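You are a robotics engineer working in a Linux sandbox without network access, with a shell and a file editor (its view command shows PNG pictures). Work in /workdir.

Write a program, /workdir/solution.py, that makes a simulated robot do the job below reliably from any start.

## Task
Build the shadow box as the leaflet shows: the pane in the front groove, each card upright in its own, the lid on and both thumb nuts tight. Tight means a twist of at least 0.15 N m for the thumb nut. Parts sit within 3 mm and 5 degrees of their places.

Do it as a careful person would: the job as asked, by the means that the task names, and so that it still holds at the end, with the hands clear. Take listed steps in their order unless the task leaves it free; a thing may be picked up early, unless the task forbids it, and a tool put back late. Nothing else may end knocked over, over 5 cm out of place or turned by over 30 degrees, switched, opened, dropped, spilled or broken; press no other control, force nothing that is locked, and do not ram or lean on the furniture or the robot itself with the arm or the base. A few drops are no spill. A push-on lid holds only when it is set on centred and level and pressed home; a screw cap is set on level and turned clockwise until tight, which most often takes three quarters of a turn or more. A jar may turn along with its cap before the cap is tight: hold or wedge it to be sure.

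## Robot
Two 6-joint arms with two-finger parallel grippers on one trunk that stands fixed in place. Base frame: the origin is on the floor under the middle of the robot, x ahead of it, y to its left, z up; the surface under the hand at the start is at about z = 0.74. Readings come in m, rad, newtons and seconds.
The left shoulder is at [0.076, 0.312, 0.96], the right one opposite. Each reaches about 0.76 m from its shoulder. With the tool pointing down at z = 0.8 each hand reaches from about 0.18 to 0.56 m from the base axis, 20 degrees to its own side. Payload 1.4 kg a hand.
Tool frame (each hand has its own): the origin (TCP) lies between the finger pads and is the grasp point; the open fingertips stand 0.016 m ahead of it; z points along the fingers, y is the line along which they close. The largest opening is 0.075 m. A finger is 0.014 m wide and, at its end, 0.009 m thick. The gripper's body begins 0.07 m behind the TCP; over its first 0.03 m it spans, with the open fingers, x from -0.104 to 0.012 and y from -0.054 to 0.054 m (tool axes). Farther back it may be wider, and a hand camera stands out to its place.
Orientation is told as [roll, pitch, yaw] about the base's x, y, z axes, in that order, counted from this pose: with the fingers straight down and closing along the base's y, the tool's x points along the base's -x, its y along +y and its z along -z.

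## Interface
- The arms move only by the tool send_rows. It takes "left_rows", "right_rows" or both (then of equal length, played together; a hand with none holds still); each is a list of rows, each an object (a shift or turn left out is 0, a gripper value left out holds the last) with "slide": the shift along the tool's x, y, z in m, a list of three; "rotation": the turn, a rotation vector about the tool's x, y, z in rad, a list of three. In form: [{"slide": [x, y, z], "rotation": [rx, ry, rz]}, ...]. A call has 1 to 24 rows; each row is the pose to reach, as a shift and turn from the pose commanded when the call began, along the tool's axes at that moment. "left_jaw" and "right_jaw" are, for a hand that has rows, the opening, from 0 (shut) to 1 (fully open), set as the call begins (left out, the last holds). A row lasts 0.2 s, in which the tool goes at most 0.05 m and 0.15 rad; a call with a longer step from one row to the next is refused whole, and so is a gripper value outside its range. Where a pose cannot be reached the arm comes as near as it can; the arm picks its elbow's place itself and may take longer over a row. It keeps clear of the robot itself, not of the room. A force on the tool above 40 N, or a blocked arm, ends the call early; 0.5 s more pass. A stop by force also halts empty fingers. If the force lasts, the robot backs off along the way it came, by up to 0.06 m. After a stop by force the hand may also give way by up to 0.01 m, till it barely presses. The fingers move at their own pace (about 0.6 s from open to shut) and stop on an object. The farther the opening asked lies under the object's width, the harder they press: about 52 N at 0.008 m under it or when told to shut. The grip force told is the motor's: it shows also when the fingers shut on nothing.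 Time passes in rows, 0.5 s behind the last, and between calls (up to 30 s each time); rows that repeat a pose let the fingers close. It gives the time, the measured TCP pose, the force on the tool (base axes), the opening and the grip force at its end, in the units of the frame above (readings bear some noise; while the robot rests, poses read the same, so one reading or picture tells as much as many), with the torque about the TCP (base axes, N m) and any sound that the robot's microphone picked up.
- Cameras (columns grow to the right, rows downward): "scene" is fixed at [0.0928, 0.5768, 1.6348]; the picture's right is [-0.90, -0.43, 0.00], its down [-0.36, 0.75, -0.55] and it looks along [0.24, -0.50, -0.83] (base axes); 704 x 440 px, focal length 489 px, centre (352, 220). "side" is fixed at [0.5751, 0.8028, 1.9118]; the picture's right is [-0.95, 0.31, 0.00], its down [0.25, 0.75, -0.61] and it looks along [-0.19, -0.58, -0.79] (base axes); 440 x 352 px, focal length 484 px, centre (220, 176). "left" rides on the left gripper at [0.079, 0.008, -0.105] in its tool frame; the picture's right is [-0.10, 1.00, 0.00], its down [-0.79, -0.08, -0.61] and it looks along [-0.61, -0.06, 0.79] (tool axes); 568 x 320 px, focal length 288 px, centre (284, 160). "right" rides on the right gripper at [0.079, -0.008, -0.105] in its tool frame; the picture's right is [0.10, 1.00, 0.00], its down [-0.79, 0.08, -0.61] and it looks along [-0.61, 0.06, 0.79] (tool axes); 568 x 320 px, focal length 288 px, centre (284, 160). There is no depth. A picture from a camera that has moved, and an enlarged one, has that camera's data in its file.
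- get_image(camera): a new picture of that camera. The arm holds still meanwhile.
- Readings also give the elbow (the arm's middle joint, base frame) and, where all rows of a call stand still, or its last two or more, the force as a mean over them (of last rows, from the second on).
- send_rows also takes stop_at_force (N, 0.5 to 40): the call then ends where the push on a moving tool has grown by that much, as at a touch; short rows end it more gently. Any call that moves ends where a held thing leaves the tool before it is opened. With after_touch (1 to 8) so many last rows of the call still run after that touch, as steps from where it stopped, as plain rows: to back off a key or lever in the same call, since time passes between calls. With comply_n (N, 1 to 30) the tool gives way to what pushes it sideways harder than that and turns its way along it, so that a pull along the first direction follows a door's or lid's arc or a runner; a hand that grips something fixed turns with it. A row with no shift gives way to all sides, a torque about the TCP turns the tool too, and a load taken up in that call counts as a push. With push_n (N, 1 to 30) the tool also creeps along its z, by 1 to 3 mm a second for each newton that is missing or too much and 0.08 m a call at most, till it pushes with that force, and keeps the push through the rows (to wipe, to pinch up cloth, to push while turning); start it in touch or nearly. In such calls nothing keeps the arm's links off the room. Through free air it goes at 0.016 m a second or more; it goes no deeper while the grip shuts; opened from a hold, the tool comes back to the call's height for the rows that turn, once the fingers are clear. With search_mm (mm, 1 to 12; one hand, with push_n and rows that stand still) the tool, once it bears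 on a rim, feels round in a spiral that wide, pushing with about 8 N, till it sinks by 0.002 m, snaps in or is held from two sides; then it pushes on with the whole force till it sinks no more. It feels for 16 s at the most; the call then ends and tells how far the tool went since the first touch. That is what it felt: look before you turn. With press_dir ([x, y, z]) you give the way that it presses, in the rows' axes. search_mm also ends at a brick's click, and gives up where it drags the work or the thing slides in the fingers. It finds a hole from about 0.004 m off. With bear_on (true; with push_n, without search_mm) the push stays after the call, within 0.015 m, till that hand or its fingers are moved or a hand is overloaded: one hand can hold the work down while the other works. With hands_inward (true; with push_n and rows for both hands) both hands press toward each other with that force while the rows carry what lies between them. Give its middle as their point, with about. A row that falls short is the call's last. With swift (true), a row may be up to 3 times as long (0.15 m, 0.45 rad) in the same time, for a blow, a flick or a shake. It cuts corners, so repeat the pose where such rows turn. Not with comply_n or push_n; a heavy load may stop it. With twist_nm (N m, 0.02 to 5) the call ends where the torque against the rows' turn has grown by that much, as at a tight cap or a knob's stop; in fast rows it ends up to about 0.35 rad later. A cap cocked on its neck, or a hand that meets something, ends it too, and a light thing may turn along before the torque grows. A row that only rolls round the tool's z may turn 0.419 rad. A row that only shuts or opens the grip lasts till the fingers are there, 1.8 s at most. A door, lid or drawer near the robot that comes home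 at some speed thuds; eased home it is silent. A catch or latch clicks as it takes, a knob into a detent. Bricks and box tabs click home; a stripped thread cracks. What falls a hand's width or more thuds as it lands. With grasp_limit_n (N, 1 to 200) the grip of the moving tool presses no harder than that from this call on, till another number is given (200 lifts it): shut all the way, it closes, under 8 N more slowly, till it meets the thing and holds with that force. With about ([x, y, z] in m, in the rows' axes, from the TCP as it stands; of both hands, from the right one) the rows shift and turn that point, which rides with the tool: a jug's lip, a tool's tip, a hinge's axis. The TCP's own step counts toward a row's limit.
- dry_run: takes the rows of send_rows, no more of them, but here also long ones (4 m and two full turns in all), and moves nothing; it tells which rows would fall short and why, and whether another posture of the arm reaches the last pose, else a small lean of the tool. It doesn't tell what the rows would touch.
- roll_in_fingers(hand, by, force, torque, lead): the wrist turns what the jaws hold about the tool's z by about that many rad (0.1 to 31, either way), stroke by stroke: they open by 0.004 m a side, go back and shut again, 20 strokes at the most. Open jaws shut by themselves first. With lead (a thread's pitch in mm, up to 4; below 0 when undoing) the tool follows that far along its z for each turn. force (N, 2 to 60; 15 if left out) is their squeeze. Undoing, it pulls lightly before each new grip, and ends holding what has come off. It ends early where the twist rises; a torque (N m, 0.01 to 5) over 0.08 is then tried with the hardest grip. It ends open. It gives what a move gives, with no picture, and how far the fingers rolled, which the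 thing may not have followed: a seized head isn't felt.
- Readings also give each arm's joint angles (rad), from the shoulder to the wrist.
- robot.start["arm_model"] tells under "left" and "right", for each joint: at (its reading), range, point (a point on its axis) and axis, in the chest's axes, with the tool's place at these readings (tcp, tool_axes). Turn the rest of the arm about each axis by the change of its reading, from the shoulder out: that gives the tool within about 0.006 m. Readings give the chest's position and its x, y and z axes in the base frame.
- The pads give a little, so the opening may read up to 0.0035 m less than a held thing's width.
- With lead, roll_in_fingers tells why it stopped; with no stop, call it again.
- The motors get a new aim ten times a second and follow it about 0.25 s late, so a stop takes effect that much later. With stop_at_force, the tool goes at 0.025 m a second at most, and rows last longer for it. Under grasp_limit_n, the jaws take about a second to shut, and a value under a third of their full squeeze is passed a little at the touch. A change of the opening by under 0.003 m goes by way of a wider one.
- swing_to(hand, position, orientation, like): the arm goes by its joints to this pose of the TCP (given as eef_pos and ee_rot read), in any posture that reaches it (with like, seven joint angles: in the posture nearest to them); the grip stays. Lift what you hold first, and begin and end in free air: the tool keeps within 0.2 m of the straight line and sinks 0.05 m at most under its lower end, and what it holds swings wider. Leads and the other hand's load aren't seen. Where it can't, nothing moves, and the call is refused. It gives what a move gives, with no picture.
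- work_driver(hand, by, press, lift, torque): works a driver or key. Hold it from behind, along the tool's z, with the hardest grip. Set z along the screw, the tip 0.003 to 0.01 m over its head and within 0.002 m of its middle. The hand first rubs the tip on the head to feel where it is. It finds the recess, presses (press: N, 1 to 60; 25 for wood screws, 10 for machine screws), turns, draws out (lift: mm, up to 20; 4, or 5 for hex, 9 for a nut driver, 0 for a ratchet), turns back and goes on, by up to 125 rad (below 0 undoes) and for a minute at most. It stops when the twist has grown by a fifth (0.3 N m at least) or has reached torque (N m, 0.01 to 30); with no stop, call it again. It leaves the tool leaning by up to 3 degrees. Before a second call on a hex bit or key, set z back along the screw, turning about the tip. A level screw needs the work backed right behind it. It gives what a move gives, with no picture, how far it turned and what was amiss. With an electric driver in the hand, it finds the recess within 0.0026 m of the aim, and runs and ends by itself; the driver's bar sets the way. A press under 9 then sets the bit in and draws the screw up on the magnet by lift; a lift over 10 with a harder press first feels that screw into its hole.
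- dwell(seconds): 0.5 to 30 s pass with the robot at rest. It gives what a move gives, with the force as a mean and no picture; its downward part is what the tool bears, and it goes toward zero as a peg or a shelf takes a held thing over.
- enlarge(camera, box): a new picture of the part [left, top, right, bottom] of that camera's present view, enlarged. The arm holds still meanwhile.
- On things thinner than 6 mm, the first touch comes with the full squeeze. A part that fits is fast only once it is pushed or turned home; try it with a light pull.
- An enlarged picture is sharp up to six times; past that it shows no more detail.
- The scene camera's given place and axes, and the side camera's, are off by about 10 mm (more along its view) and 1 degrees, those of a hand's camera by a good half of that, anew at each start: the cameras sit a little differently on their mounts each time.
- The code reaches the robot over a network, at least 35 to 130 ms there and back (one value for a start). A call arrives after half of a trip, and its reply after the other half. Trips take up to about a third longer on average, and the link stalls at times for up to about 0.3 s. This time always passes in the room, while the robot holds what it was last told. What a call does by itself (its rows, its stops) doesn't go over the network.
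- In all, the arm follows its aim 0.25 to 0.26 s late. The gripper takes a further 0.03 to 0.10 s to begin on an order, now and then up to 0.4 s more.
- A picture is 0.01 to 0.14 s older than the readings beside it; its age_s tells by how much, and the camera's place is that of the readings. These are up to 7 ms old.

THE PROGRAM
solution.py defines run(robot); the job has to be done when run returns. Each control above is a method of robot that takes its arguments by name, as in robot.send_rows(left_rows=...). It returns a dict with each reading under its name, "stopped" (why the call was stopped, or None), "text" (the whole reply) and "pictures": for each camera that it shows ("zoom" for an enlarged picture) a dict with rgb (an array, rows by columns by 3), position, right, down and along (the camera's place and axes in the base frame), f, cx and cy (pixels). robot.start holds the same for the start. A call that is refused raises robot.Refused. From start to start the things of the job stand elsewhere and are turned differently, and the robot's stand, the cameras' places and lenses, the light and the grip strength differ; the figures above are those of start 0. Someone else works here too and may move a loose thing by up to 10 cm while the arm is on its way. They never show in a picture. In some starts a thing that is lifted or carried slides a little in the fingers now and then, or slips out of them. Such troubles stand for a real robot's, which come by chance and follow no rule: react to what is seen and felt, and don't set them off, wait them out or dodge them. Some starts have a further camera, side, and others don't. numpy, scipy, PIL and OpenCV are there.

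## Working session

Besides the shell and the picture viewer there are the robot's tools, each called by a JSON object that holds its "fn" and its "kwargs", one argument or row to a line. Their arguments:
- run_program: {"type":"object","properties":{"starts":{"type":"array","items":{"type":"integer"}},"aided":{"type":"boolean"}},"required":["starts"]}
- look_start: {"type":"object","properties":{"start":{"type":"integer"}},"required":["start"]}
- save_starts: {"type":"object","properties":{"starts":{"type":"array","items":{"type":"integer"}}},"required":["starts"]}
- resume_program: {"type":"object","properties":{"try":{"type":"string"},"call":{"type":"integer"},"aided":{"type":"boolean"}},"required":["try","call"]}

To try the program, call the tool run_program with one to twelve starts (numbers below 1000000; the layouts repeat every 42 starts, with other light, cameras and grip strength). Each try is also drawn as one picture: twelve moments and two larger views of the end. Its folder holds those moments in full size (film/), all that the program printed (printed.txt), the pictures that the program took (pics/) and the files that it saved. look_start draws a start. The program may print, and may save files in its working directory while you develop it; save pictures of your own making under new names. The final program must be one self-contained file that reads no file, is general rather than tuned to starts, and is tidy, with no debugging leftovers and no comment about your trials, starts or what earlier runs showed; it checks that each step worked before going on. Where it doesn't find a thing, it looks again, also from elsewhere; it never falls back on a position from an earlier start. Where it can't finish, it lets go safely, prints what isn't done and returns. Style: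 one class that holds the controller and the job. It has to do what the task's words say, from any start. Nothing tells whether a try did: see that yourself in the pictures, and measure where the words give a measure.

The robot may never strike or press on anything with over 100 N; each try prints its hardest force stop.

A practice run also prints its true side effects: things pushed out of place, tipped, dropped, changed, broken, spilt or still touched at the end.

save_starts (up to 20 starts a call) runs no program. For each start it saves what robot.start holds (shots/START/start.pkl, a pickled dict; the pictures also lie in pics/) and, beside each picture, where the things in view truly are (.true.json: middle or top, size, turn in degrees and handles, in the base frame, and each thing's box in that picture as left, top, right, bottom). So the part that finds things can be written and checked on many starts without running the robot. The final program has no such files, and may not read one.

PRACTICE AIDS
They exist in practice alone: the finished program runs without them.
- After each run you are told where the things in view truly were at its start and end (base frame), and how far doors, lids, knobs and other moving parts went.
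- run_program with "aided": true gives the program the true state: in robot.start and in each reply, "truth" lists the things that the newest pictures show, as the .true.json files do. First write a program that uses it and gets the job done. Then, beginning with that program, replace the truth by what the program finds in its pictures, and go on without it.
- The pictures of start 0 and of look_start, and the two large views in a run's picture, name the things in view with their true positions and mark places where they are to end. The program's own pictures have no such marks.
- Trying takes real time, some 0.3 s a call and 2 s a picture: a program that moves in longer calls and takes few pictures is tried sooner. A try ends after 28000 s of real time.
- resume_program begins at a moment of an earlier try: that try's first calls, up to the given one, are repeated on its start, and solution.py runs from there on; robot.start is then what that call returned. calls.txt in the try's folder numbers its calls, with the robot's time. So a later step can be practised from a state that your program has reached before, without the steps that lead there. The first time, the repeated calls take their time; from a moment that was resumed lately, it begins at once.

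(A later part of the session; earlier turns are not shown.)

```bash
cd /workdir && cat src/g_motion.py
```

```text
# ---------------------------------------------------------------- the controller and the job

EASY, AMPLE = 0.12, 0.25
HOVER = 0.055
LIFT = shift(z=np.array([0, 0.032]))
UPRIGHT = np.array([30 * MM, 30 * MM, 3 * MM, 0.8 * DEG, 0.8 * DEG, 10 * DEG])
BETWEEN_HANDS = np.array([3 * MM] * 3 + [1 * DEG] * 3)
IN_FINGERS = np.array([6 * MM, 0.4 * MM, 6 * MM, 0.7 * DEG, 6 * DEG, 0.7 * DEG])
ON_SEAT = np.array([1.5 * MM, 1.5 * MM, 8 * MM, 1.5 * DEG, 3 * DEG, 1 * DEG])
ANY_WAY = np.array([20 * MM] * 3 + [5 * DEG] * 3)
# Where a hand looks over the table from: ahead, to its own side (m), its lean backward and its turn inward (degrees).
OVERVIEWS = ((0.2, 0.2, 7, 0), (0.36, 0.2, -3, 0), (0.28, 0.3, 0, 70), (0.3, 0.12, 0, -60), (0.2, 0.1, 3, 0))


class Stuck(Exception):
    """A step that cannot be done as things stand."""


class Slipped(Stuck):
    """A thing has left the fingers."""

    def __init__(self, hand, name):
        super().__init__(f'the {name} slipped out of the {hand} hand')
        self.hand, self.name = hand, name


class ShadowBoxBuilder:
    def __init__(self, robot):
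        self.robot = robot
        self.now = robot.start
        self.offsets = {hand: np.zeros(6) for hand in SIDE}
        self.aim = {hand: self.joints(hand) for hand in SIDE}
        self.sag = {hand: np.zeros(6) for hand in SIDE}
        self.gains = {name: white_balance(picture) for name, picture in robot.start['pictures'].items()}
        self.mount = {hand: inverse(self.tool(hand)) @ camera_pose(robot.start['pictures'][hand]) for hand in SIDE}
        self.awkward = {(hand, name): kind.awkward.copy() for hand in SIDE for name, kind in KINDS.items()}
        self.things, self.homes, self.taken, self.done, self.vantages = {}, {}, {}, [], []
        self.table_edge = self.watched = self.mismatch = None
        self.room = [slab((-1, 2), (-2, 2), (0, TABLE)), slab((-0.2, 0.16), (-0.43, 0.43), (0, 0.865)),
                     slab((-0.2, 0.0), (-0.06, 0.06), (0, 2))]
        self.unseen = [slab((0, 2), (-2, 2), (0, 0.89)), slab((0.61, 2), (-2, 2), (0, 1.03)),
                       slab((-1, 2), (-2, -0.44), (0, 2))]

    # ------------------------------------------------------------ where things are

    def put(self, name, pose, on=None, shape=None):
        """Notes a thing's pose, and the thing or hand that it rides on."""
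        shape = shape or (self.things[name].shape if name in self.things else SHAPES[name])
        self.things[name] = SimpleNamespace(shape=shape, on=on, offset=step_pose(step_between(self.pose(on), pose)))

    def pose(self, name):
        if name is None:
            return SAME
        if name in SIDE:
            return self.tool(name)
        return self.pose(self.things[name].on) @ self.things[name].offset

    def family(self, name):
        """A thing and all that rides on it."""
        riders = [rider for other, thing in self.things.items() if thing.on == name for rider in self.family(other)]
        return riders if name in SIDE else [name] + riders

    def free_hands(self):
        return [hand for hand in SIDE if not self.family(hand)]

    def parts(self, name):
        back = inverse(self.pose(name))
        return [(self.things[part].shape, back @ self.pose(part)) for part in self.family(name)]

    def placed(self, without=()):
        return [(thing.shape, self.pose(name)) for name, thing in self.things.items() if name not in without]

    def fixtures(self):
        """Blocks round the table, the trunk, the wall and the leaflet."""
        blocks = self.room + self.unseen
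        if 'leaflet' in self.things:
            board = self.pose('leaflet') @ turn(x=-20 * DEG)
            blocks.append((board, np.array([-0.26, -0.01, 0]), np.array([0.26, 0.2, 0.29])))
        return blocks

    def obstacles(self, without=()):
        """Blocks round the fixtures (the table comes first) and the things, but for those named."""
        return self.fixtures() + blocks_of(self.placed([*without, 'leaflet']))

    # ------------------------------------------------------------ moving

    def joints(self, hand):
        return np.delete(self.now[hand + '_joint angles'], 2) + self.offsets[hand]

    def tool(self, hand):
        return link_poses(hand, self.joints(hand))[2]

    def opening(self, hand):
        return max(self.now[hand + '_grip_width'], 0.0)

    def arm(self, hand):
        return arm_parts(hand, self.joints(hand), self.opening(hand))

    def reach(self, hand, tools):
        """Joint angles for tool poses, and the room that the motors have left there."""
        joints, room = joints_for(hand, tools)
        motors = joints - self.offsets[hand]
        return joints, np.minimum(room + 0.05, np.minimum(motors - JOINT_LOW, JOINT_HIGH - motors).min(-1))

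    def space(self, hand, opening=None, without=(), also=()):
        """A function that tells the clearance of this arm and its load at given joint angles."""
        blocks = self.obstacles([*without, *self.family(hand)]) + list(also)
        blocks += padded(blocks_of(self.arm(OTHER[hand])))
        opening, load = self.opening(hand) if opening is None else opening, self.parts(hand)
        return lambda joints: clearance(arm_balls(hand, joints, opening, load), blocks)

    def play(self, hand, path, opening=None, **options):
        """Commands the arm along motor angles, one row for each. False if it was stopped."""
        motors = within_range(path)
        if opening is not None:
            options[hand + '_jaw'] = float(np.clip(opening / WIDEST, 0, 1))
        for first in range(0, len(motors), 24):
            origin = link_poses(hand, self.aim[hand])[2]
            steps = [step_between(origin, pose) for pose in link_poses(hand, motors[first:first + 24])[2]]
            options[hand + '_rows'] = [{'slide': s[:3].tolist(), 'rotation': s[3:].tolist()} for s in steps]
            try:
                self.now = self.robot.send_rows(**options)
            except self.robot.Refused:
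                return False
            self.aim[hand] = motors[first:first + 24][-1]
            stopped = self.now['stopped'] or 'out of reach' in self.now['text']
            if stopped or 'push_n' in options:
                self.relax(hand)
            if self.family(hand) and ('left the tool' in self.now['text'] or self.opening(hand) < 0.7 * MM):
                name = self.family(hand)[0]
                self.put(name, self.pose(name))
                raise Slipped(hand, name)
            if stopped:
                return False
        lag = self.aim[hand] + self.offsets[hand] - self.joints(hand)
        self.sag[hand] += 0.35 * np.clip(lag - self.sag[hand], -0.04, 0.04)
        return True

    def relax(self, hand):
        """Makes the pose at which the arm has come to rest the commanded one; a stop does so by itself."""
        self.aim[hand] = self.joints(hand) - self.offsets[hand]
        if not self.now['stopped']:
            with suppress(self.robot.Refused):
                self.robot.swing_to(hand=hand, position=self.now[hand + '_eef_pos'],
                                    orientation=self.now[hand + '_ee_rot'], like=self.now[hand + '_joint angles'])

    def paced(self, hand, path, step):
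        """Motor angles that take the soft arm along a dense path in joint space, in rows no longer than the step."""
        path = path - self.offsets[hand] + self.sag[hand]
        path = within_range(path + np.linspace(1, 0, len(path))[:, None] ** 2 * (self.aim[hand] - path[0]))
        tools = link_poses(hand, path)[2]
        moves = inverse(tools[:-1]) @ tools[1:]
        lengths = np.maximum(np.linalg.norm(moves[:, :3, 3], axis=1) / step,
                             Rotation.from_matrix(moves[:, :3, :3]).magnitude() / min(0.125, 5 * step))
        way = np.r_[0, np.cumsum(lengths + 1e-9)]
        marks = np.linspace(0, way[-1], 1 + int(np.ceil(way[-1])))[1:]
        return np.array([np.interp(marks, way, column) for column in path.T]).T

    def slide(self, hand, goal, step=0.015, **options):
        """Moves the tool straight to the goal."""
        path = joints_for(hand, along(self.tool(hand), goal, np.linspace(0, 1, 30)))[0]
        return self.play(hand, self.paced(hand, path, step), **options)

    def settle(self, hand, goal, within=1.5 * MM, **options):
        """Corrects the aim till the soft arm rests at the goal."""
        for _ in range(4):
            distance, angle = gap(self.tool(hand), goal)
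            if distance < within and angle < 7 * within:
                break
            if not self.slide(hand, goal, **options):
                return False
        return True

    def route(self, hand, joints, opening=None, wanted=0.03):
        """A dense way through joint space to these angles, and whether it is free."""
        space = self.space(hand, max(opening or 0, self.opening(hand)))
        corners = find_route(self.joints(hand), joints, space, wanted)
        path = np.vstack([joint_line(a, b, 0.004) for a, b in zip(corners, corners[1:])])
        room = space(path)
        return path, room.min() > min(room[0], room[-1], 0.012) - 0.003

    def travel(self, hand, goal, opening=None, step=0.035):
        """Takes the arm through free space to the tool pose. Where it is stopped, it backs off and gives a wider berth."""
        joints, room = self.reach(hand, goal)
        for wanted in (0.03, 0.055, 0.08) if room > -0.05 else ():
            path = self.route(hand, joints, opening, wanted)[0]
            if self.play(hand, self.paced(hand, path, step), opening) or gap(self.tool(hand), goal)[0] < 0.02:
                return True
            back = path[joint_way(path, self.joints(hand)).argmin()::-1][:15]
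            if len(back) < 4 or not self.play(hand, self.paced(hand, back, 0.015)):
                self.rise(hand, 0.03)
        return False

    def raised(self, hand, tool, height):
        """The tool pose lifted as far toward that height as the arm reaches, if need be slanting to or from the shoulder."""
        inward = shoulder(hand)[:2, 3] - tool[:2, 3]
        slant, up = grid((0, 0.08, 0.16, -0.2, -0.4), np.linspace(0, height, 25)).T
        goals = shift(*np.outer(inward / np.linalg.norm(inward), slant * up), up) @ tool
        room = np.minimum.accumulate(self.reach(hand, goals)[1].reshape(-1, 25), axis=1).ravel()
        return goals[np.argmax(np.where(room >= min(0.08, room[0]), up - np.maximum(0.1 * slant, -0.02 * slant), -1))]

    def rise(self, hand, height, **options):
        return self.slide(hand, self.raised(hand, self.tool(hand), height), **options)

    def feel_down(self, hand):
        """Bears down on a rim and feels round for a way in. True if what is held has sunk since it first touched."""
        self.play(hand, [self.aim[hand]] * 6, push_n=8, search_mm=5, press_dir=(-self.tool(hand)[2, :3]).tolist())
        return self.now.get(f'the {hand} tool went since the first touch', (0, 0, 0))[2] < -1.5 * MM

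    def set_jaws(self, hand, opening, **options):
        self.play(hand, [self.aim[hand]] * 3, opening, **options)

    def keep_out(self, hand, postures):
        """Blocks round the arm and its load at these joint angles."""
        parts = [part for joints in postures for part in arm_parts(hand, joints, 0.04)]
        parts += [(shape, tool @ offset) for tool in link_poses(hand, postures)[2] for shape, offset in self.parts(hand)]
        return padded([(pose, shape.low, shape.high) for shape, pose in parts])

    def park(self, hand, keep_out=()):
        """Draws the arm back to its own side, as clear of these blocks as can be."""
        postures = PARKS + self.offsets[hand]
        free = np.minimum(self.space(hand, WIDEST, also=keep_out)(postures), 0.05)
        room = np.minimum(self.reach(hand, link_poses(hand, postures)[2])[1], 0.1)
        best = np.argmax(free + 0.3 * room - 0.02 * joint_way(postures, self.joints(hand)))
        self.travel(hand, link_poses(hand, postures[best])[2], None if self.family(hand) else WIDEST)

    def make_way(self, hand, tools):
        """Parks the other arm if it is near the way that this one has to take through these tool poses."""
        other, stops = OTHER[hand], np.vstack([self.joints(hand), joints_for(hand, np.array(tools))[0]])
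        keep_out = self.keep_out(hand, np.vstack([joint_line(a, b, 0.07)[1:] for a, b in zip(stops, stops[1:])]))
        if clearance(arm_balls(other, self.joints(other), WIDEST), keep_out) < 0.025:
            self.park(other, keep_out)
```

```bash
cd /workdir && cat src/h_sight.py src/i_plan.py
```

```text
    # ------------------------------------------------------------ seeing

    def lens(self, hand):
        """The hand's camera in the tool's frame."""
        return make_lens(self.robot.start['pictures'][hand], self.mount[hand])

    def framed(self, hand, tools, marks):
        """For each pose of the open hand, the share of the marks that its camera shows past the fingers."""
        lens, points = self.lens(hand), apply(inverse(tools), marks).reshape(-1, 3)
        shown = in_frame(lens, project(lens, points))
        for shape, pose in [(ARM[2][1], SAME), *fingers(WIDEST)]:
            shown &= ~hidden_by(shape, pose, lens.pose[:3, 3], points)
        return shown.reshape(len(tools), -1).mean(1)

    def look(self, hand, around=None):
        """A view from the hand's camera, enlarged to just show the points, if any are given."""
        lens, scale = self.lens(hand), 1.0
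        pose, size = self.tool(hand) @ lens.pose, lens.size
        if around is not None:
            pixels = np.clip(project(lens, apply(inverse(self.tool(hand)), around)), 0, size)
            scale = max(((np.ptp(pixels, axis=0) + 24) / size).max(), 0.2)
        if scale > 0.85:
            reply = self.robot.get_image(camera=hand)
        else:
            corner = np.clip((pixels.min(0) + pixels.max(0) - size * scale) / 2, 0, size * (1 - scale))
            reply = self.robot.enlarge(camera=hand, box=np.r_[corner, corner + size * scale].tolist())
        view = make_view(*reply['pictures'].values(), pose, self.gains[hand])
        view.hand, view.motors, view.opening = hand, self.joints(hand) - self.offsets[hand], self.opening(hand)
        view.arms = [self.arm(hand)[2]] + self.arm(hand)[-2:] + self.arm(OTHER[hand])
        view.blockers = view.arms
        return view

    def corners(self, *names):
        return np.vstack([apply(self.pose(name), np.vstack(self.things[name].shape.solids)) for name in names])

    def find(self, name, views, guesses, sigma=UPRIGHT, tries=3, parts=None):
        """The best fit of a thing and its riders to the views, begun at the likeliest of the guesses."""
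        parts = parts or self.parts(name)
        parts = [part for part in parts if part[0].opaque] or parts
        for view in views:
            view.blockers = view.arms + [(TRUNK, SAME)] + self.placed(self.family(name))
        starts = likely_poses(views, parts, guesses, tries) if len(guesses) > tries and parts[0][0].opaque else guesses
        if not len(starts):
            return fit([], parts, guesses[0], sigma)
        pixel = np.median([np.linalg.norm(starts[0][:3, 3] - view.pose[:3, 3]) / view.f for view in views])
        first = np.clip((20 if sigma is ANY_WAY else 8) * MM / pixel, 6, 24)
        reaches = (*np.geomspace(first, 4, 3 + (first > 12)).round(), 3, 2)
        return best_of(fit(views, parts, start, sigma, reaches, level(start) if sigma is UPRIGHT else start)
                       for start in starts)

    def viewpoints(self, hand, target, also=(), wanted=0.04):
        """Free and reachable poses from which the hand's camera sees the point just past the fingers."""
        low, high = (0, 12 * DEG, 0.24, -90 * DEG, -22 * DEG), (360 * DEG, 68 * DEG, 0.54, 90 * DEG, 22 * DEG)
        bearing, slant, distance, roll, pan = np.random.default_rng(0).uniform(low, high, (40000, 5)).T
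        sight = turn(z=bearing + np.pi / 2) @ turn(x=np.pi - slant)
        cameras = shift(*target) @ sight @ shift(z=-distance) @ turn(z=roll) @ turn(x=-14 * DEG, y=pan)
        tools = cameras @ inverse(self.mount[hand])
        joints, room = self.reach(hand, tools)
        good = np.flatnonzero((room > 0.1) & (tools[:, 2, 2] < -0.4) & (joints[:, 1] > -1.0))
        free = self.space(hand, WIDEST, also=also)(joints[good])
        good = good[free >= min(wanted, np.sort(free)[-30:].min(initial=wanted).clip(0.02))][:1200]
        odd = np.square(pan / (22 * DEG)) + 3 * np.maximum(tools[:, 2, 2] + 0.7, 0) + np.maximum(abs(joints[:, 0] - 0.3) - 1, 0)
        return SimpleNamespace(tools=tools[good], joints=joints[good], sight=sight[good, :3, 2],
                               distance=distance[good], odd=odd[good])

    def look_from(self, hand, tool, around=None):
        self.travel(hand, tool, None if self.family(hand) else WIDEST)
        self.play(hand, [self.aim[hand]])
        return self.look(hand, around)

    def look_round(self, hand, target, count, farthest=0.46):
        """So many views of a point, from postures of the arm that differ as much as can be."""
        self.park(OTHER[hand])
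        options = self.viewpoints(hand, target)
        plain = np.argsort(options.odd + 10 * np.maximum(options.distance - farthest, 0))[:250]
        features = np.c_[options.joints * [1, 1, 1, 1, 1.5, 0.6], options.sight][plain]
        chosen = sorted(plain[spread_out(features, count + 1)[1:]], key=lambda k: options.joints[k, 5])
        return [self.look_from(hand, options.tools[index]) for index in chosen]

    def look_closely(self, name):
        """A view, if there is one to be had, of the thing's last place by the nearest free hand, past all else."""
        hand = min(self.free_hands(), key=lambda free: gap(self.tool(free), self.pose(name))[0])
        marks = apply(self.pose(name), sparse(self.things[name].shape.points, 12))
        options = self.viewpoints(hand, marks.mean(0))
        seen = in_sight((options.tools @ self.mount[hand])[:, :3, 3], marks, self.obstacles(self.family(name))[1:])
        costs = options.odd + 3 * options.distance + joint_way(options.joints, self.joints(hand)) - 3 * seen
        return [self.look_from(hand, tool) for tool in options.tools[np.argsort(costs)[:1]]]

    def overview(self, hand, place):
        x, y, lean, inward = place
        return self.look_from(hand, standing(x, -y * SIDE[hand], inward * DEG * SIDE[hand], 1.0) @ DOWN @ turn(y=lean * DEG))

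    def table_poses(self, step=8 * MM, turns=np.arange(0, 360, 10) * DEG):
        return standing(*grid(np.arange(0.14, 0.66, step), np.arange(-0.54, 0.38, step), turns).T)

    def poses_near(self, pose, radius, step, turns):
        x, y, yaw = grid(*[np.arange(-radius, radius + step / 2, step)] * 2, turns).T
        return shift(x, y) @ pose @ turn(z=yaw)

    # ------------------------------------------------------------ calibration and survey

    def calibrate_mount(self, hand, views):
        """Finds how the camera sits on the hand from where it shows the open fingers."""
        own = [SimpleNamespace(**{**vars(view), 'pose': self.mount[hand], 'blockers': [(ARM[2][1], SAME)]})
               for view in views if view.hand == hand]
        parts = fingers(own[0].opening)
        start = likely_poses(own, parts, shift(*grid(*[np.arange(-15, 16, 2) * MM] * 3).T), 1)[0]
        found = fit(own, parts, start, [10 * MM] * 3 + [0.15 * DEG] * 3, (14, 9, 6, 4, 4), SAME)
        if found.share < 0.3:
            raise Stuck(f'the {hand} camera does not show the fingers')
        self.mount[hand] = inverse(found.pose) @ self.mount[hand]

    def aim_views(self, views):
        """Gives views the camera poses that follow from the calibration."""
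        for view in views:
            joints = view.motors + self.offsets[view.hand]
            view.pose = link_poses(view.hand, joints)[2] @ self.mount[view.hand]
            view.arms = view.arms[3:]
            own = arm_parts(view.hand, joints, view.opening)
            view.arms = [own[2]] + own[-2:] + view.arms

    def calibrate_joints(self, views, radius):
        """Finds each joint's offset, and the box, such that all views agree on where the box stands."""
        box, corners = self.pose('box'), grid((-0.089, 0.089), (-0.056, 0.056), (0, BOX_TOP * MM))
        guesses = self.poses_near(box, radius, radius / 8, np.arange(-8, 9, 4) * DEG)
        fits = [(view, best_of([self.find('box', [view], guesses, ANY_WAY, 2), self.find('box', [view], [box], ANY_WAY)]))
                for view in views]
        seen = [(view, project(view, apply(found.pose, corners))) for view, found in fits
                if found.share > 0.42 and found.count > 60]
        prior = np.r_[np.tile([0.8, 0.6, 0.6, 1.6, 1.5, 2.5], 2) * DEG, np.tile([0.6 * MM] * 3 + [0.25 * DEG] * 3, 2)]

        def unpack(x):
            offsets, mounts = (x[:24] * prior).reshape(2, 2, 6)
            return (dict(zip(SIDE, offsets)), {hand: self.mount[hand] @ step_pose(m) for hand, m in zip(SIDE, mounts)},
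                    box @ standing(x[24] * MM, x[25] * MM, x[26] * DEG, 0))

        def misses(x):
            offsets, mounts, pose = unpack(x)
            errors = []
            for view, pixels in seen:
                camera = link_poses(view.hand, view.motors + offsets[view.hand])[2] @ mounts[view.hand]
                errors.append(project(SimpleNamespace(pose=camera, f=view.f, centre=view.centre),
                                      apply(pose, corners)) - pixels)
            return np.reshape(errors, (-1, 16))

        x, weights = np.zeros(27), np.ones(len(seen))
        for scale in (8, 4, 2, 1.5):
            x = least_squares(lambda y: np.r_[(misses(y) * weights[:, None]).ravel(), y[:24], y[24:] / 50], x).x
            errors = np.sqrt(np.mean(misses(x) ** 2, axis=1))
            weights = 1 / (1 + (errors / scale) ** 2)
        self.offsets, self.mount, box = unpack(x)
        self.put('box', box)
        self.aim_views(views)
        return [view for (view, _), error in zip(seen, errors) if error < 2]

    def find_box(self, views):
        """A first idea of where the box stands, before the arms are calibrated."""
        parts = [(SHAPES['box'], SAME), (SHAPES['studs'], SAME)]
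        best = (0, None)
        for guess in likely_poses(views, parts[:1], self.table_poses(12 * MM, np.arange(0, 360, 15) * DEG), 6):
            near = self.poses_near(guess, 0.04, 8 * MM, np.arange(-10, 11, 5) * DEG)
            fits = [self.find('box', [view], near, ANY_WAY, 1, parts) for view in views]
            found = max(fits, key=lambda f: f.count * f.share ** 2)
            if found.share > 0.45:
                best = max(best, (sum(f.count * f.share ** 2 for f in fits), found.pose), key=lambda pair: pair[0])
        if best[1] is not None:
            self.put('box', level(best[1]))
            self.put('studs', self.pose('box'), 'box')

    def calibrate(self):
        """Looks at the box from many postures of each arm. Gives the views."""
        views = [self.overview(hand, OVERVIEWS[0]) for hand in SIDE]
        for place in OVERVIEWS[1:]:
            views += [self.overview(hand, place) for hand in SIDE]
            for hand in SIDE:
                self.calibrate_mount(hand, views)
            self.aim_views(views)
            self.find_box(views)
            if 'box' in self.things:
                break
        else:
            raise Stuck('the box was not found')
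        for _ in range(3):
            for hand in SIDE:
                views += self.look_round(hand, apply(self.pose('box'), [0, 0, 0.07]), 5)
            self.calibrate_joints(views, 0.048)
            either_way = [self.find('box', views, [pose], BETWEEN_HANDS) for pose in self.pose('box') @ FACINGS]
            self.put('box', level(best_of(either_way).pose))
            agreeing = [view.hand for view in self.calibrate_joints(views, 0.008)]
            if min(agreeing.count(hand) for hand in SIDE) >= 4:
                return views
        raise Stuck('the arms could not be calibrated on the box')

    def mat_edge(self, views, strips):
        """The index of the last of these rows of points that lies on the mat."""
        mat, seen = np.zeros(len(strips)), np.full(len(strips), 3.0)
        for view in views:
            pixels = project(view, strips)
            sight = in_frame(view, pixels) * (1 - sample(covered(view, view.arms + self.placed()), pixels))
            mat += (likeness(MAT, sample(view.image, pixels)) * sight).sum(1)
            seen += sight.sum(1)
        return np.argmax(np.cumsum(mat / seen - 0.25))

    def find_room(self, views):
        """Finds the table's near edge, the wall beyond the mat's right edge, and the leaflet."""
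        xs, ys = np.arange(0.28, 0.05, -0.01), np.arange(-0.38, -0.8, -0.01)
        across = grid(xs, np.arange(-0.35, 0.25, 0.02), (TABLE,)).reshape(len(xs), -1, 3)
        lengthwise = grid(np.arange(0.25, 0.56, 0.02), ys, (TABLE,)).reshape(-1, len(ys), 3).swapaxes(0, 1)
        self.table_edge = xs[self.mat_edge(views, across)]
        self.unseen = [slab((-1, 2), (-2, min(ys[self.mat_edge(views, lengthwise)] - 0.01, -0.435)), (0, 2))]
        guesses = grid(np.arange(0.54, 0.8, 0.008), np.arange(-0.35, 0.3, 0.015), np.arange(-105, -74, 3) * DEG)
        for view in views:
            view.blockers = view.arms + self.placed()
        leaflet = likely_poses(views, [(SHAPES['leaflet'], SAME)], standing(*guesses.T), 1)
        if leaflet:
            self.put('leaflet', leaflet[0])
        else:
            self.unseen.append(slab((0.68, 2), (-2, 2), (0, 1.03)))

    def seek(self, name, views):
        """Seeks a thing on the table, clear of the others: round its last place if it had one, else everywhere."""
        step, new = (4 if name in NUTS else 8) * MM, name not in self.things
        if new:
            shape, sheets = SHAPES[name.split()[-1]], HOLDERS.get(name, ())
            parts = [(shape, SAME)] + [(SHAPES[sheet], slot) for sheet, slot in zip(sheets, IN_SLOTS)]
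            guesses = self.table_poses(step, np.arange(0, TURNS.get(name, 360), 9) * DEG)
        else:
            parts, turns = self.parts(name), np.arange(-63, 64, 9) * (name not in NUTS)
            guesses = self.poses_near(level(self.pose(name)), 0.136, step, np.unique(turns) * DEG)
        taken, middle = blocks_of(self.placed(self.family(name))), np.array([[0, 0, 0.003, 0.013]])
        found = self.find(name, views, guesses[clearance(moved_balls(guesses, middle), taken) > 0], parts=parts)
        alone = best_of(self.find(name, [view], [found.pose], BETWEEN_HANDS, parts=parts) for view in views)
        if not trusted(alone) or colour_score(views, parts, found.pose[None])[0] < 0.2:
            return False
        if new or gap(found.pose, self.pose(name))[0] > 0.025:
            self.homes[name] = level(found.pose)
        self.put(name, found.pose, shape=parts[0][0])
        for sheet, slot in zip(HOLDERS.get(name, ()) * new, IN_SLOTS):
            self.put(sheet, found.pose @ slot, name)
        return True

    def refind(self, name, views):
        """The best fit of a thing that stands on the table, near where it is thought to be."""
        found = self.find(name, views, [self.pose(name)])
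        if found.share < 0.45:
            near = self.poses_near(self.pose(name), 40 * MM, 4 * MM, np.arange(-9, 10, 3) * DEG * (name not in NUTS))
            return clearly_better(found, self.find(name, views, near, tries=2))
        return found

    def locate(self, name, views):
        """Corrects the pose of a thing that stands on the table. False if the views do not show it."""
        found = self.refind(name, views)
        if trusted(found):
            self.put(name, found.pose)
        return trusted(found) or self.seek(name, views)

    def hunt(self, name):
        """Looks for a thing that is not seen at its place: closely, then from one overview after another."""
        views, places = self.look_closely(name), list(OVERVIEWS)
        while not (views and self.seek(name, views)):
            if not places:
                raise Stuck(f'the {name} was not found again')
            place = places.pop(0)
            views += [self.overview(hand, place) for hand in self.free_hands()]

    def survey(self):
        """Calibrates the arms and finds everything."""
        views, missing = self.calibrate(), [*HOLDERS, 'lid', *NUTS]
        fresh = views[:4]
        for place in (*OVERVIEWS[2:], None):
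            missing = [name for name in missing if not self.seek(name, views if name in NUTS else fresh)]
            if not missing:
                return self.find_room(views)
            if place:
                views += [self.overview(hand, place) for hand in SIDE]
                fresh += views[-2:]
        raise Stuck('not found: ' + ', '.join(missing))

    # ------------------------------------------------------------ planning

    def ease(self, hand, poses, moves, grips):
        """For each pose of a thing and each grip, the least room that the arm has, and leaves the other, in these moves."""
        tools = [(poses @ move)[..., None, :, :] @ grips for move in moves]
        wrist = tools[-1][..., :2, :] @ inverse(WRIST_TO_TCP)[:, 3]
        apart = np.linalg.norm(wrist - shoulder(OTHER[hand])[:2, 3], axis=-1)
        return np.min([np.clip(2.5 * (apart - 0.27), 0.04, AMPLE), *(self.reach(hand, tool)[1] for tool in tools)], axis=0)

    def pick_merits(self, hand, name):
        """How well each grip suits for taking the thing when its turn has come, the box aside."""
        kind, pose = KINDS[name], self.pose(name)
        tools, trunk = pose @ kind.grips, self.room[1:2]
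        joints = joints_for(hand, tools)[0]
        balls, as_read = (arm_balls(hand, angles, kind.opening) for angles in (joints, joints - self.offsets[hand]))
        things = blocks_of(self.placed(['leaflet', *self.family('box'), *STEPS[:STEPS.index(name) + 1]]))
        merits = np.min([self.ease(hand, pose, LIFT, kind.grips), 20 * clearance(balls, things),
                         10 * clearance(balls, self.fixtures()[2:]) - 0.04, 8 * clearance(as_read, trunk) + 0.05,
                         12 * clearance(as_read[:, -len(finger_balls(0)):], trunk) - 0.1], axis=0)
        eyes = (shift(z=HOVER) @ tools @ self.mount[hand])[:, :3, 3]
        return merits + 0.05 * in_sight(eyes, pose[None, :3, 3], blocks_of([(TRUNK, SAME)]))

    def merits(self, hand, name, boxes, picks):
        """For each pose of the box, seat and grip: how well the hand can bring the thing to that seat."""
        kind, usable = KINDS[name], np.flatnonzero(picks > min(0.02, picks.max() - 0.1))
        balls = arm_balls(hand, joints_for(hand, self.pose(name) @ kind.grips[usable])[0], kind.opening)
        balls = balls[:, (balls[..., 2] - balls[..., 3] < TABLE + STUD_TOP * MM + 0.02).any(0)]
        apart = np.array([clearance(balls, [(box, *BOX_BOUNDS)]) for box in boxes])
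        taking = np.minimum(picks[usable], 20 * apart + 0.05)
        seats = boxes[:, None] @ kind.seats
        if name in NUTS:
            by_tilt = self.ease(hand, seats, kind.moves, kind.grips[:len(NUT_TILTS)])
            placing = np.minimum(by_tilt, by_tilt[..., :1])[..., usable % len(NUT_TILTS)]
        else:
            placing = self.ease(hand, seats, kind.moves, kind.grips[usable])
        merits = np.full((len(boxes), len(kind.seats), len(picks)), -1.0, np.float32)
        merits[..., usable] = np.minimum(placing, taking[:, None]) - self.awkward[hand, name][usable]
        return merits

    def options(self, name):
        """For each hand, seat and grip: how well the thing can be brought to its place as things stand."""
        return np.array([self.merits(hand, name, self.pose('box')[None], self.pick_merits(hand, name))[0] for hand in SIDE])

    def prospects(self, name):
        """The options for the seats that are open to a thing, and those seats. A nut leaves the other a stud that suits."""
        table, seats = self.options(name), KINDS[name].seats
        if name not in NUTS:
            return table, seats
        ends = seats[:, 0, 3] > 0
        if name == NUTS[0]:
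            second = self.options(NUTS[1])
            end = max((False, True), key=lambda e: min(table[:, ends == e].max(), second[:, ends != e].max() + 0.02))
        else:
            end = self.things[NUTS[0]].offset[0, 3] < 0
        return table[:, ends == end], seats[ends == end]

    def choose(self, name):
        """The best hand and grip for a thing, and the seats open to it."""
        table, seats = self.prospects(name)
        if table.max() < -0.25:
            raise Stuck(f'the {name} or its place is out of reach')
        hand, _, grip = np.unravel_index(table.argmax(), table.shape)
        return list(SIDE)[hand], KINDS[name].grips[grip], seats

    def box_merits(self, boxes):
        """How well all that is still to be done can be done with the box at these poses."""
        tasks = {}
        for name in STEPS[len(self.done):]:
            picks = {hand: self.pick_merits(hand, name) for hand in SIDE}
            short = max(EASY + 0.05 - max(map(np.max, picks.values())), 0)
            best = np.max([self.merits(hand, name, boxes, picks[hand] + short).max(2) for hand in SIDE], axis=0)
            tasks[name] = best.reshape(len(boxes), 2, -1).max(2)
        nuts = [tasks.pop(name) for name in NUTS if name in tasks]
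        merits = [task.max(1) for task in tasks.values()] + [np.minimum(nuts[0], nuts[-1][:, ::-1]).max(1)]
        return 0.8 * np.min(merits, axis=0) + 0.2 * np.mean(merits, axis=0)

    def holder_merits(self, name, poses):
        """How well the farthest sheet can be lifted from the holder at these poses."""
        sheet = [sheet for sheet in HOLDERS[name] if self.things[sheet].on == name][-1]
        kind, places = KINDS[sheet], poses @ self.things[sheet].offset
        return np.max([(self.ease(hand, places, LIFT, kind.grips) - kind.awkward).max(1) for hand in SIDE], axis=0) + 0.05

    def part_merits(self, name, poses):
        """How well the lid or a nut can be brought to its place from these poses on the table."""
        start, merits = self.pose(name), []
        for pose in poses:
            self.put(name, pose)
            merits.append(self.prospects(name)[0].max())
        self.put(name, start)
        return np.array(merits)

    def plan_shove(self, name, targets, merits_of):
        """The hand, grip and target with which sliding a thing over the table gains the most; None if it gains nothing."""
        kind, start, blocks = KINDS[name], level(self.pose(name)), self.obstacles(self.family(name))[1:]
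        points = np.vstack([apply(offset, shape.points) for shape, offset in self.parts(name)])
        outline = np.c_[points, np.zeros(len(points))][spread_out(points * [1, 1, 0.2], 150)]
        margin = min(12 * MM, clearance(moved_balls(start, outline), blocks) - 2 * MM)
        there = moved_balls(targets, outline)
        targets = targets[(clearance(there, blocks) > margin) & (there[..., 0].min(1) > self.table_edge - 0.01)]
        effort = np.linalg.norm(targets[:, :3, 3] - start[:3, 3], axis=1) + 0.06 * abs(wrap(yaw_of(targets) - yaw_of(start)))
        gains = merits_of(targets) - merits_of(start[None]) - 0.15 * effort
        for index in np.argsort(-gains)[:(gains > 0.01).sum()]:
            way = along(start, targets[index], np.linspace(0, 1, 12))
            if clearance(moved_balls(way, outline), blocks).min() < margin:
                continue
            options = []
            for hand in self.free_hands():
                merits = np.minimum(self.ease(hand, way, LIFT[:1], kind.grips).min(0),
                                    self.ease(hand, start, LIFT, kind.grips)) - self.awkward[hand, name]
                for grip in np.argsort(-merits)[:min((merits > 0.03).sum(), 6)]:
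                    joints = joints_for(hand, way @ kind.grips[grip])[0]
                    if abs(np.diff(joints, axis=0)).max() < 0.5 and clearance(arm_balls(hand, joints, kind.opening), blocks).min() > 0.01:
                        options.append((merits[grip], hand, grip))
            if options:
                _, hand, grip = max(options)
                return hand, kind.grips[grip], targets[index]
        return None

    def plan_box(self, name):
        if not self.done and self.box_merits(self.pose(name)[None])[0] < EASY:
            places = grid(np.arange(0.26, 0.47, 0.02), np.arange(-0.18, 0.11, 0.02), np.arange(0, 360, 15) * DEG)
            return self.plan_shove(name, standing(*places.T), self.box_merits)
        return None

    def plan_part(self, name):
        if name not in SHEETS and self.part_merits(name, [self.pose(name)])[0] < 0.02:
            targets = self.poses_near(level(self.pose(name)), 0.16, 0.04, np.unique(np.array([-0.7, 0, 0.7]) * (name == 'lid')))
            return self.plan_shove(name, targets, lambda poses: self.part_merits(name, poses))
        return None

    def plan_holder(self, name):
        if self.family(name)[1:] and self.holder_merits(name, self.pose(name)[None])[0] < (0.03 if self.done else EASY):
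            targets = self.poses_near(self.homes[name], 0.044, 5.5 * MM, np.linspace(-25, 25, 11) * DEG)
            targets = targets[np.linalg.norm(targets[:, :3, 3] - self.homes[name][:3, 3], axis=1) < 44.5 * MM]
            return self.plan_shove(name, targets, lambda poses: self.holder_merits(name, poses))
        return None
```

```bash
cd /workdir && cat src/j_job.py
```

```text
    # ------------------------------------------------------------ taking and placing

    def approach(self, hand, name, grip):
        tool = self.pose(name) @ grip
        self.make_way(hand, [self.raised(hand, tool, 0.13), tool])
        return self.travel(hand, self.raised(hand, tool, HOVER), KINDS[name].opening)

    def grasp(self, hand, name, grip):
        """Looks at the thing from just above it, and grips it. If that fails where the thing was expected, the grip is marked down."""
        stand, expected = self.things[name].on or name, self.pose(name)
        above = self.approach(hand, name, grip)
        if above and not self.locate(stand, [self.look(hand)]):
            self.hunt(stand)
            above = close(expected, self.pose(name)) and self.approach(hand, name, grip)
        if not close(expected, self.pose(name)):
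            return False
        if above and self.take(hand, name, grip):
            return True
        self.awkward[hand, name] += [0.1 * (gap(grip, other)[1] < 0.1) for other in KINDS[name].grips]
        return False

    def take(self, hand, name, grip):
        """Goes down round the thing and shuts the jaws. If they do not hold it then, the hand rises again."""
        goal = self.pose(name) @ grip
        if (self.settle(hand, shift(z=0.024) @ goal, 4 * MM, stop_at_force=20)
                and self.slide(hand, goal, stop_at_force=12) and self.settle(hand, goal, 2 * MM)):
            if self.pinch(hand, name):
                off = step_between(self.tool(hand), goal) * [1, 0, 1, 0, 1, 0]
                self.put(name, self.tool(hand) @ step_pose(off) @ inverse(grip), hand)
                self.taken[hand] = SimpleNamespace(pose=self.pose(name), offset=self.things[name].offset)
                return True
            self.set_jaws(hand, KINDS[name].opening)
        self.rise(hand, HOVER)
        return False

    def pinch(self, hand, name):
        """Shuts the jaws. True if their opening then suits the thing."""
        self.set_jaws(hand, 0)
        least, most = KINDS[name].widths
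        return least < self.opening(hand) < most

    def release(self, hand, name, pose, on=None):
        """Lets go of the thing, which then lies at this pose, and lifts the hand off."""
        self.put(name, pose, on)
        self.set_jaws(hand, 16 * MM if name in SHEETS else KINDS[name].opening)
        self.rise(hand, 0.06)

    def shove(self, name, plan):
        """Moves a thing over the table to where the plan wants it."""
        hand, grip, target = plan
        self.make_way(hand, [self.pose(name) @ grip, target @ grip])
        if not self.grasp(hand, name, grip):
            return
        lift = shift(z=26 * MM * (name not in HOLDERS))
        self.slide(hand, lift @ self.tool(hand), 0.006)
        self.slide(hand, lift @ target @ grip, 0.008)
        self.settle(hand, lift @ target @ grip, 3 * MM)
        self.slide(hand, inverse(lift) @ self.tool(hand), 0.006)
        self.release(hand, name, level(self.pose(name)))
        if not self.locate(name, [self.look(hand)]):
            self.hunt(name)

    def arrange(self, part):
        """Brings the far sheets, the box and the part that is due within easy reach."""
        planners = {**dict.fromkeys(HOLDERS, self.plan_holder), 'box': self.plan_box, part: self.plan_part}
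        for _ in range(4):
            plans = 0
            for name, planner in planners.items():
                plan = planner(name)
                if plan:
                    self.shove(name, plan)
                    plans += 1
            if not plans:
                return

    def best_seat(self, hand, name, seats):
        """The one of the seats that the hand reaches best as it holds the thing; at a nut it has to stand upright too."""
        grips = [inverse(self.things[name].offset)]
        if name in NUTS:
            grips.append(turn(z=yaw_of(grips[0] @ DOWN)) @ ON_NUT)
        rooms = [self.reach(hand, self.pose('box') @ seats @ move @ grip)[1] for move in KINDS[name].moves for grip in grips]
        return seats[np.min(rooms, axis=0).argmax()]

    def watch(self, hand, name, seat, anew=False):
        """Sends the other hand to where its camera shows the box and the thing (anew: not where it has looked from)."""
        other, tool = OTHER[hand], self.tool(hand)
        self.watched = self.mismatch = None
        self.vantages = self.vantages if anew else []
        marks = [apply(self.pose(part), sparse(self.things[part].shape.points, 16)) for part in (name, 'box')]
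        lowest = joints_for(hand, self.over(name, seat, 0) if self.family(hand) else tool)[0]
        options = self.viewpoints(other, np.mean(marks, axis=(0, 1)), self.keep_out(hand, lowest[None]), 0.025)
        eyes = (options.tools @ self.mount[other])[:, :3, 3]
        seen = (in_sight(eyes, marks[0], blocks_of(self.arm(hand))) * self.framed(other, options.tools, marks[0])
                + in_sight(eyes, marks[1], blocks_of(arm_parts(hand, lowest, 0.02)) + self.room[1:2])
                * self.framed(other, options.tools, marks[1]))
        plain = in_sight(marks[0].mean(0) + 0.6 * options.sight, marks[0], self.fixtures()[-1:])
        facing = np.minimum(abs(options.sight @ tool[:3, :2]), (0, 0.6) if name in SHEETS else (0.55, 0.35)).sum(1)
        way = joint_way(options.joints, self.joints(other))
        stale = sum(np.maximum(1 - np.linalg.norm(eyes - eye, axis=1) / 0.14, 0) for eye in self.vantages)
        merits = (1.5 * seen + facing + 0.75 * plain * (name in ('snow', 'pane')) - 2 * abs(options.distance - 0.33)
                  - 0.3 * (way + options.odd) - 0.7 * stale)
        while np.isfinite(merits).any():
            best = merits.argmax()
            if self.route(other, options.joints[best], WIDEST)[1] and self.travel(other, options.tools[best], WIDEST):
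                break
            merits[joint_way(options.joints, options.joints[best]) < 0.12] = -np.inf
        self.play(other, [self.aim[other]])
        self.vantages.append((self.tool(other) @ self.mount[other])[:3, 3])

    def watched_box(self, view):
        """The box as the watching hand sees it, or as it saw it before more of it got hidden; None if it does not."""
        found, before = self.refind('box', [view]), self.watched
        if before and before.count > 1.4 * found.count and found.share > 0.2 and gap(before.pose, found.pose)[0] < 8 * MM:
            return before
        return found if trusted(found) else None

    def observe(self, hand, name):
        """Measures the box for this hand. Gives the views that show it, this hand's first, set to agree on it."""
        far, near = self.look(OTHER[hand], self.corners('box', name)), self.look(hand)
        self.watched = self.watched_box(far)
        guess, sigma = self.watched.pose if self.watched else self.pose('box'), BETWEEN_HANDS
        if self.watched and self.mismatch is not None:
            guess, sigma = self.mismatch @ guess, BETWEEN_HANDS / 3
        near.box = self.find('box', [near], [guess], sigma)
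        seen = trusted(near.box)
        if not seen:
            near.box = fit([], [], guess, sigma)
        self.put('box', near.box.pose)
        if not self.watched:
            return [near] * seen
        mismatch = near.box.pose @ inverse(self.watched.pose)
        if seen:
            self.mismatch = mismatch
        far.pose, far.box = mismatch @ far.pose, SimpleNamespace(pose=near.box.pose, firm=self.watched.firm)
        return [near, far]

    def gauge(self, hand, views):
        """The tool pose that the held thing seems to have in the views, however it has slid in the fingers."""
        tool, name = self.tool(hand), self.family(hand)[0]
        as_taken = tool @ self.taken[hand].offset @ inverse(self.things[name].offset)
        held = self.find(hand, views, [tool, as_taken][:1 + (gap(tool, as_taken)[0] > 3 * MM)], IN_FINGERS)
        if held.share < 0.4:
            x, z, angle = grid((-0.018, -0.006, 0.006, 0.018), (-0.005, 0.005, 0.015), np.arange(-24, 25, 8) * DEG).T
            held = clearly_better(held, self.find(hand, views, tool @ shift(x, 0, z) @ turn(y=angle), IN_FINGERS, 6))
        if name in NUTS:
            starts = tool @ shift(*np.outer(self.mount[hand][:3, 3], (-0.04, 0, 0.04)))
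            held = best_of([held, *(fit(views, self.parts(hand), start, IN_FINGERS, (3, 3, 2), tool) for start in starts)])
        return held

    def align(self, hand, name):
        """Measures the box, and how the hand holds the thing. False if either is not seen."""
        views = self.observe(hand, name)
        held = views and self.gauge(hand, views)
        if not (held and trusted(held, self.things[name].shape.opaque)):
            return False
        box, tool = self.pose('box'), held.pose
        if len(views) == 2:
            near, far = views
            box, tool = reconcile((near.box, fit([near], self.parts(hand), tool, IN_FINGERS, (3, 2))),
                                  (far.box, fit([far], self.parts(hand), tool, BETWEEN_HANDS, (6, 4, 3, 2))))
        self.put('box', box)
        self.put(name, tool @ self.things[name].offset, hand)
        return True

    def misfit(self, name, seat):
        """How far the thing's lower corners are off its seat: sideways at most, and above it at least and at most."""
        shape = self.things[name].shape
        corners = grid(*zip(shape.low[:2], shape.high[:2]), (0,)) * (name not in NUTS)
        off = apply(inverse(self.pose('box') @ seat) @ self.pose(name), corners) - corners
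        return SimpleNamespace(aside=np.hypot(off[:, 0], off[:, 1]).max(), low=off[:, 2].min(), high=off[:, 2].max())

    def inspect(self, hand, name, seat, heights):
        """Measures how a thing that was let go sits in the box, given the heights (mm) at which it may be."""
        views = self.observe(hand, name)
        if views:
            fits = [self.find(name, views, [self.pose('box') @ seat @ shift(z=height * MM)], ON_SEAT) for height in heights]
            found = max(fits, key=lambda one: one.share + 0.06 * (one is fits[0]))
            if trusted(found):
                self.put(name, found.pose, 'box')
                return self.misfit(name, seat)
        return None

    def seated(self, hand, name, seat, heights):
        """Whether the thing is seen to sit on its seat; the other hand looks from elsewhere before it says no."""
        for anew in (False, True):
            if anew:
                self.watch(hand, name, seat, anew)
            off = self.inspect(hand, name, seat, heights)
            self.put(name, self.pose('box') @ seat, 'box')
            if off and off.aside < 3 * MM and off.high < 2.5 * MM:
                return True
        return False

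    def over(self, name, seat, height):
        """The tool pose that holds the thing so many mm above its seat."""
        return self.pose('box') @ seat @ shift(z=height * MM) @ inverse(self.things[name].offset)

    def fetch(self, name):
        """Picks the thing up. Gives the hand and the seats that are open to it."""
        for _ in range(6):
            self.arrange(name)
            hand, grip, seats = self.choose(name)
            if self.grasp(hand, name, grip):
                self.rise(hand, 0.13)
                return hand, seats
        raise Stuck(f'the {name} could not be picked up')

    def centre(self, hand, name, seat, height, leeway):
        """Brings the held thing to that height (mm) straight above its seat. False if that cannot be seen to be so."""
        for attempt in range(7):
            box = self.pose('box')
            if not self.align(hand, name) or not close(box, self.pose('box')):
                return False
            off = self.misfit(name, seat)
            if off.aside < (leeway + 0.15 * attempt) * MM and off.high < (height + 4) * MM:
                return True
            self.slide(hand, self.over(name, seat, height), 0.006, stop_at_force=12)
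            self.settle(hand, self.over(name, seat, height), MM)
        return False

    def lower(self, hand, name, seat, height):
        return self.slide(hand, self.over(name, seat, height), 0.005, stop_at_force=12)

    def set_down(self, name, lowering):
        """Fetches the thing and tries to lower it into place, backing off and looking anew after each miss."""
        hand, seats = self.fetch(name)
        clear = KINDS[name].moves[-1][2, 3]
        for attempt in range(6):
            seat = self.best_seat(hand, name, seats)
            hover = self.raised(hand, self.over(name, seat, clear / MM), 0.012)
            self.make_way(hand, [hover])
            if not self.travel(hand, hover, step=0.025):
                continue
            self.watch(hand, name, seat, attempt > 0)
            if lowering(hand, name, seat):
                return hand, seat
            self.rise(hand, max(clear - self.misfit(name, seat).low, 0.005), step=0.008)
            if not self.locate('box', [self.look(OTHER[hand])]):
                self.hunt('box')
        raise Stuck(f'the {name} does not go into its place')

    # ------------------------------------------------------------ the steps of the leaflet

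    def lower_sheet(self, hand, name, seat):
        if not self.centre(hand, name, seat, 105, 2.0):
            return False
        for height in (88, 55):
            if not (self.lower(hand, name, seat, height) and self.align(hand, name)):
                return False
            off = self.misfit(name, seat)
            if off.aside > 4.5 * MM or off.low > (height + 8) * MM:
                return False
        heights = np.arange(55, 5, -1)
        height = heights[self.above_box(self.over(name, seat, heights)) > 2 * MM].min(initial=55)
        with suppress(Slipped):
            self.lower(hand, name, seat, height)
        return not self.family(hand) or self.misfit(name, seat).low < (height + 10) * MM

    def above_box(self, tools):
        """How far the shut fingers are from the box and its studs at these tool poses."""
        blocks = blocks_of((SHAPES[part], self.pose('box')) for part in ('box', 'studs'))
        return clearance(moved_balls(tools, finger_balls(3 * MM, 4 * MM)), blocks)

    def press_home(self, hand, name):
        """Presses on a sheet's top with the shut fingers. True if it is felt to be down in its groove."""
        kind, pose = KINDS[name], self.pose(name)
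        tool = pose @ kind.grips[np.argmax(self.ease(hand, pose, LIFT, kind.grips) - 4 * kind.awkward)]
        self.make_way(hand, [tool])
        for _ in range(2):
            self.travel(hand, self.raised(hand, tool, HOVER), 0)
            self.slide(hand, shift(z=(SHEET_DEPTH - 3) * MM) @ tool, 0.005, stop_at_force=10)
            height = self.above_box(self.tool(hand))
            self.rise(hand, HOVER)
            if height < 1.5 * MM:
                return True
        return False

    def insert(self, name):
        """Slides a sheet down its groove."""
        hand, seat = self.set_down(name, self.lower_sheet)
        self.release(hand, name, self.pose('box') @ seat, 'box')
        if not (self.seated(hand, name, seat, (0, 6, 12, 18)) or self.press_home(hand, name)):
            raise Stuck(f'the {name} does not sit in its groove')
        self.put(name, self.pose(name), 'box', SEATED[name])

    def lower_lid(self, hand, name, seat):
        if not self.centre(hand, name, seat, 21, 1.2):
            return False
        self.lower(hand, name, seat, 0)
        held = self.gauge(hand, [self.look(hand)])
        if trusted(held):
            self.put(name, held.pose @ self.things[name].offset, hand)
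        return trusted(held) and self.misfit(name, seat).high < 11 * MM

    def put_lid_on(self, name):
        hand, seat = self.set_down(name, self.lower_lid)
        self.lower(hand, name, seat, -1)
        self.release(hand, name, self.pose('box') @ seat, 'box')
        if not self.seated(hand, name, seat, (0, 6)):
            raise Stuck('the lid does not lie on the box')

    def lower_nut(self, hand, name, seat):
        """Sets the nut on the stud, feeling for its tip if need be."""
        if not self.centre(hand, name, seat, 13, 1.2):
            return False
        self.lower(hand, name, seat, THREAD_START - 3)
        for feel in (False, True):
            sunk = feel and self.feel_down(hand)
            if feel and not sunk or not self.align(hand, name):
                return False
            off = self.misfit(name, seat)
            if off.aside < (2 + sunk) * MM and off.low < (THREAD_START + 1.3 + 3 * sunk) * MM:
                return True
        return False

    def plan_stroke(self, hand, seat):
        """The seat, turned to the middle of the angles through which the hand can turn the nut, and half their range."""
        angles = self.angle_on(hand, seat) + np.arange(-60, 61) * 0.05
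        joints, room = self.reach(hand, self.round_stud(seat, angles))
        merits = np.minimum(room / 0.1, self.space(hand, NUT_JAWS, self.family('box'))(joints) / 0.02)
        best = 50 + merits[50:71].argmax()
        blocked = np.flatnonzero(merits < min(1, merits[best] - 0.2))
        low, high = blocked[blocked < best].max(initial=0) + 1, blocked[blocked > best].min(initial=120) - 1
        return seat @ turn(z=angles[(low + high) // 2]), min(high - low, 50) * 0.025

    def round_stud(self, seat, angles):
        return self.pose('box') @ seat @ turn(z=angles) @ ON_NUT

    def angle_on(self, hand, seat):
        return yaw_of(inverse(self.pose('box') @ seat) @ self.tool(hand) @ DOWN)

    def roll(self, hand, seat, end, **options):
        """Turns the hand about the stud to that angle. Gives the angle turned, and whether it was stopped."""
        start = self.angle_on(hand, seat)
        path = joints_for(hand, self.round_stud(seat, np.linspace(start, end, 60)))[0]
        stopped = not self.play(hand, self.paced(hand, path, 0.025), **options)
        return start - self.angle_on(hand, seat), stopped

    def regrip(self, hand, name, seat, angle):
        """Lets go of the nut on its stud, turns the hand back to that angle and grips the nut again."""
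        for _ in range(3):
            self.set_jaws(hand, NUT_JAWS)
            self.roll(hand, seat, angle)
            self.locate('box', [self.look(hand)])
            self.settle(hand, self.round_stud(seat, angle), 2 * MM)
            if self.pinch(hand, name):
                return
        raise Slipped(hand, name)

    def tighten(self, hand, seat, start):
        """Turns the gripped nut slowly, bearing down so that the box stays put. True if the twist is reached."""
        path = joints_for(hand, self.round_stud(seat, start - np.r_[np.zeros(6), np.arange(1, 19) * 0.03]))[0]
        self.play(hand, path - path[0] + self.aim[hand], push_n=15, twist_nm=0.42)
        return 'torque' in (self.now['stopped'] or '')

    def screw_on(self, name):
        """Sets a nut on its stud and turns it down stroke by stroke till it is tight."""
        hand, seat = self.set_down(name, self.lower_nut)
        seat = seat @ turn(z=self.angle_on(hand, seat))
        self.park(OTHER[hand], self.keep_out(hand, joints_for(hand, self.round_stud(seat, np.linspace(-1.5, 1.5, 5)))[0]))
        stud = self.pose('box') @ seat
        self.slide(hand, stud @ shift(z=-2 * MM) @ turn(z=-0.6) @ inverse(stud) @ self.tool(hand))
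        total, stopped = 0.6, False
        while total < 9 * 2 * np.pi:
            height = max(THREAD_START * MM - total / (2 * np.pi) * PITCH, 0)
            self.put(name, self.pose('box') @ seat @ shift(z=height), 'box')
            seat, half = self.plan_stroke(hand, seat)
            self.regrip(hand, name, seat, half)
            if stopped and self.tighten(hand, seat, half):
                break
            turned, stopped = self.roll(hand, seat, -half, twist_nm=0.2)
            total += max(turned, 0.5)
        else:
            raise Stuck(f'the {name} does not get tight')
        self.release(hand, name, self.pose('box') @ seat, 'box')
        self.watch(hand, name, seat)
        if not self.seated(hand, name, seat, (0, 5)):
            raise Stuck(f'the {name} is stuck above the lid')

    def recover(self, hand, name):
        """Finds a thing that has slipped out of the hand: a sheet back in its slot, anything else on the table."""
        self.release(hand, name, level(self.pose(name)))
        if name not in SHEETS:
            return self.hunt(name)
        holder = next(holder for holder, sheets in HOLDERS.items() if name in sheets)
        self.put(name, self.pose(holder) @ IN_SLOTS[HOLDERS[holder].index(name)], holder)
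        views = self.look_closely(name)
        if not (views and self.locate(holder, views) and trusted(self.find(name, views, [self.pose(name)], ON_SEAT))):
            raise Stuck(f'the {name} has fallen')

    def carry_out(self, name):
        """Does one step of the leaflet, anew if something slips out of a hand."""
        step = self.insert if name in SHEETS else self.screw_on if name in NUTS else self.put_lid_on
        for _ in range(4):
            try:
                return step(name)
            except Slipped as slip:
                self.recover(slip.hand, slip.name)
        raise Stuck(f'the {name} keeps slipping')

    def put_back(self, hand):
        """Sets down what the hand holds where it was taken from."""
        name = self.family(hand)[0]
        place = self.taken[hand].pose @ inverse(self.things[name].offset)
        hover = self.raised(hand, place, 0.035)
        self.rise(hand, 0.1)
        self.make_way(hand, [hover])
        if self.travel(hand, hover):
            self.settle(hand, hover)
            if not self.slide(hand, place, 0.005, stop_at_force=8):
                self.feel_down(hand)
        else:
            self.slide(hand, shift(z=place[2, 3] - self.tool(hand)[2, 3]) @ self.tool(hand), 0.005, stop_at_force=8)
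        self.release(hand, name, self.pose(name))

    def build(self):
        troubles = (Stuck, self.robot.Refused)
        try:
            self.survey()
            for name in STEPS[len(self.done):]:
                self.carry_out(name)
                self.done.append(name)
        except troubles as trouble:
            print(f'Stopped: {trouble}. Not done: {", ".join(STEPS[len(self.done):])}.')
        for hand in SIDE:
            with suppress(*troubles):
                if self.family(hand):
                    self.put_back(hand)
                self.park(hand)
```

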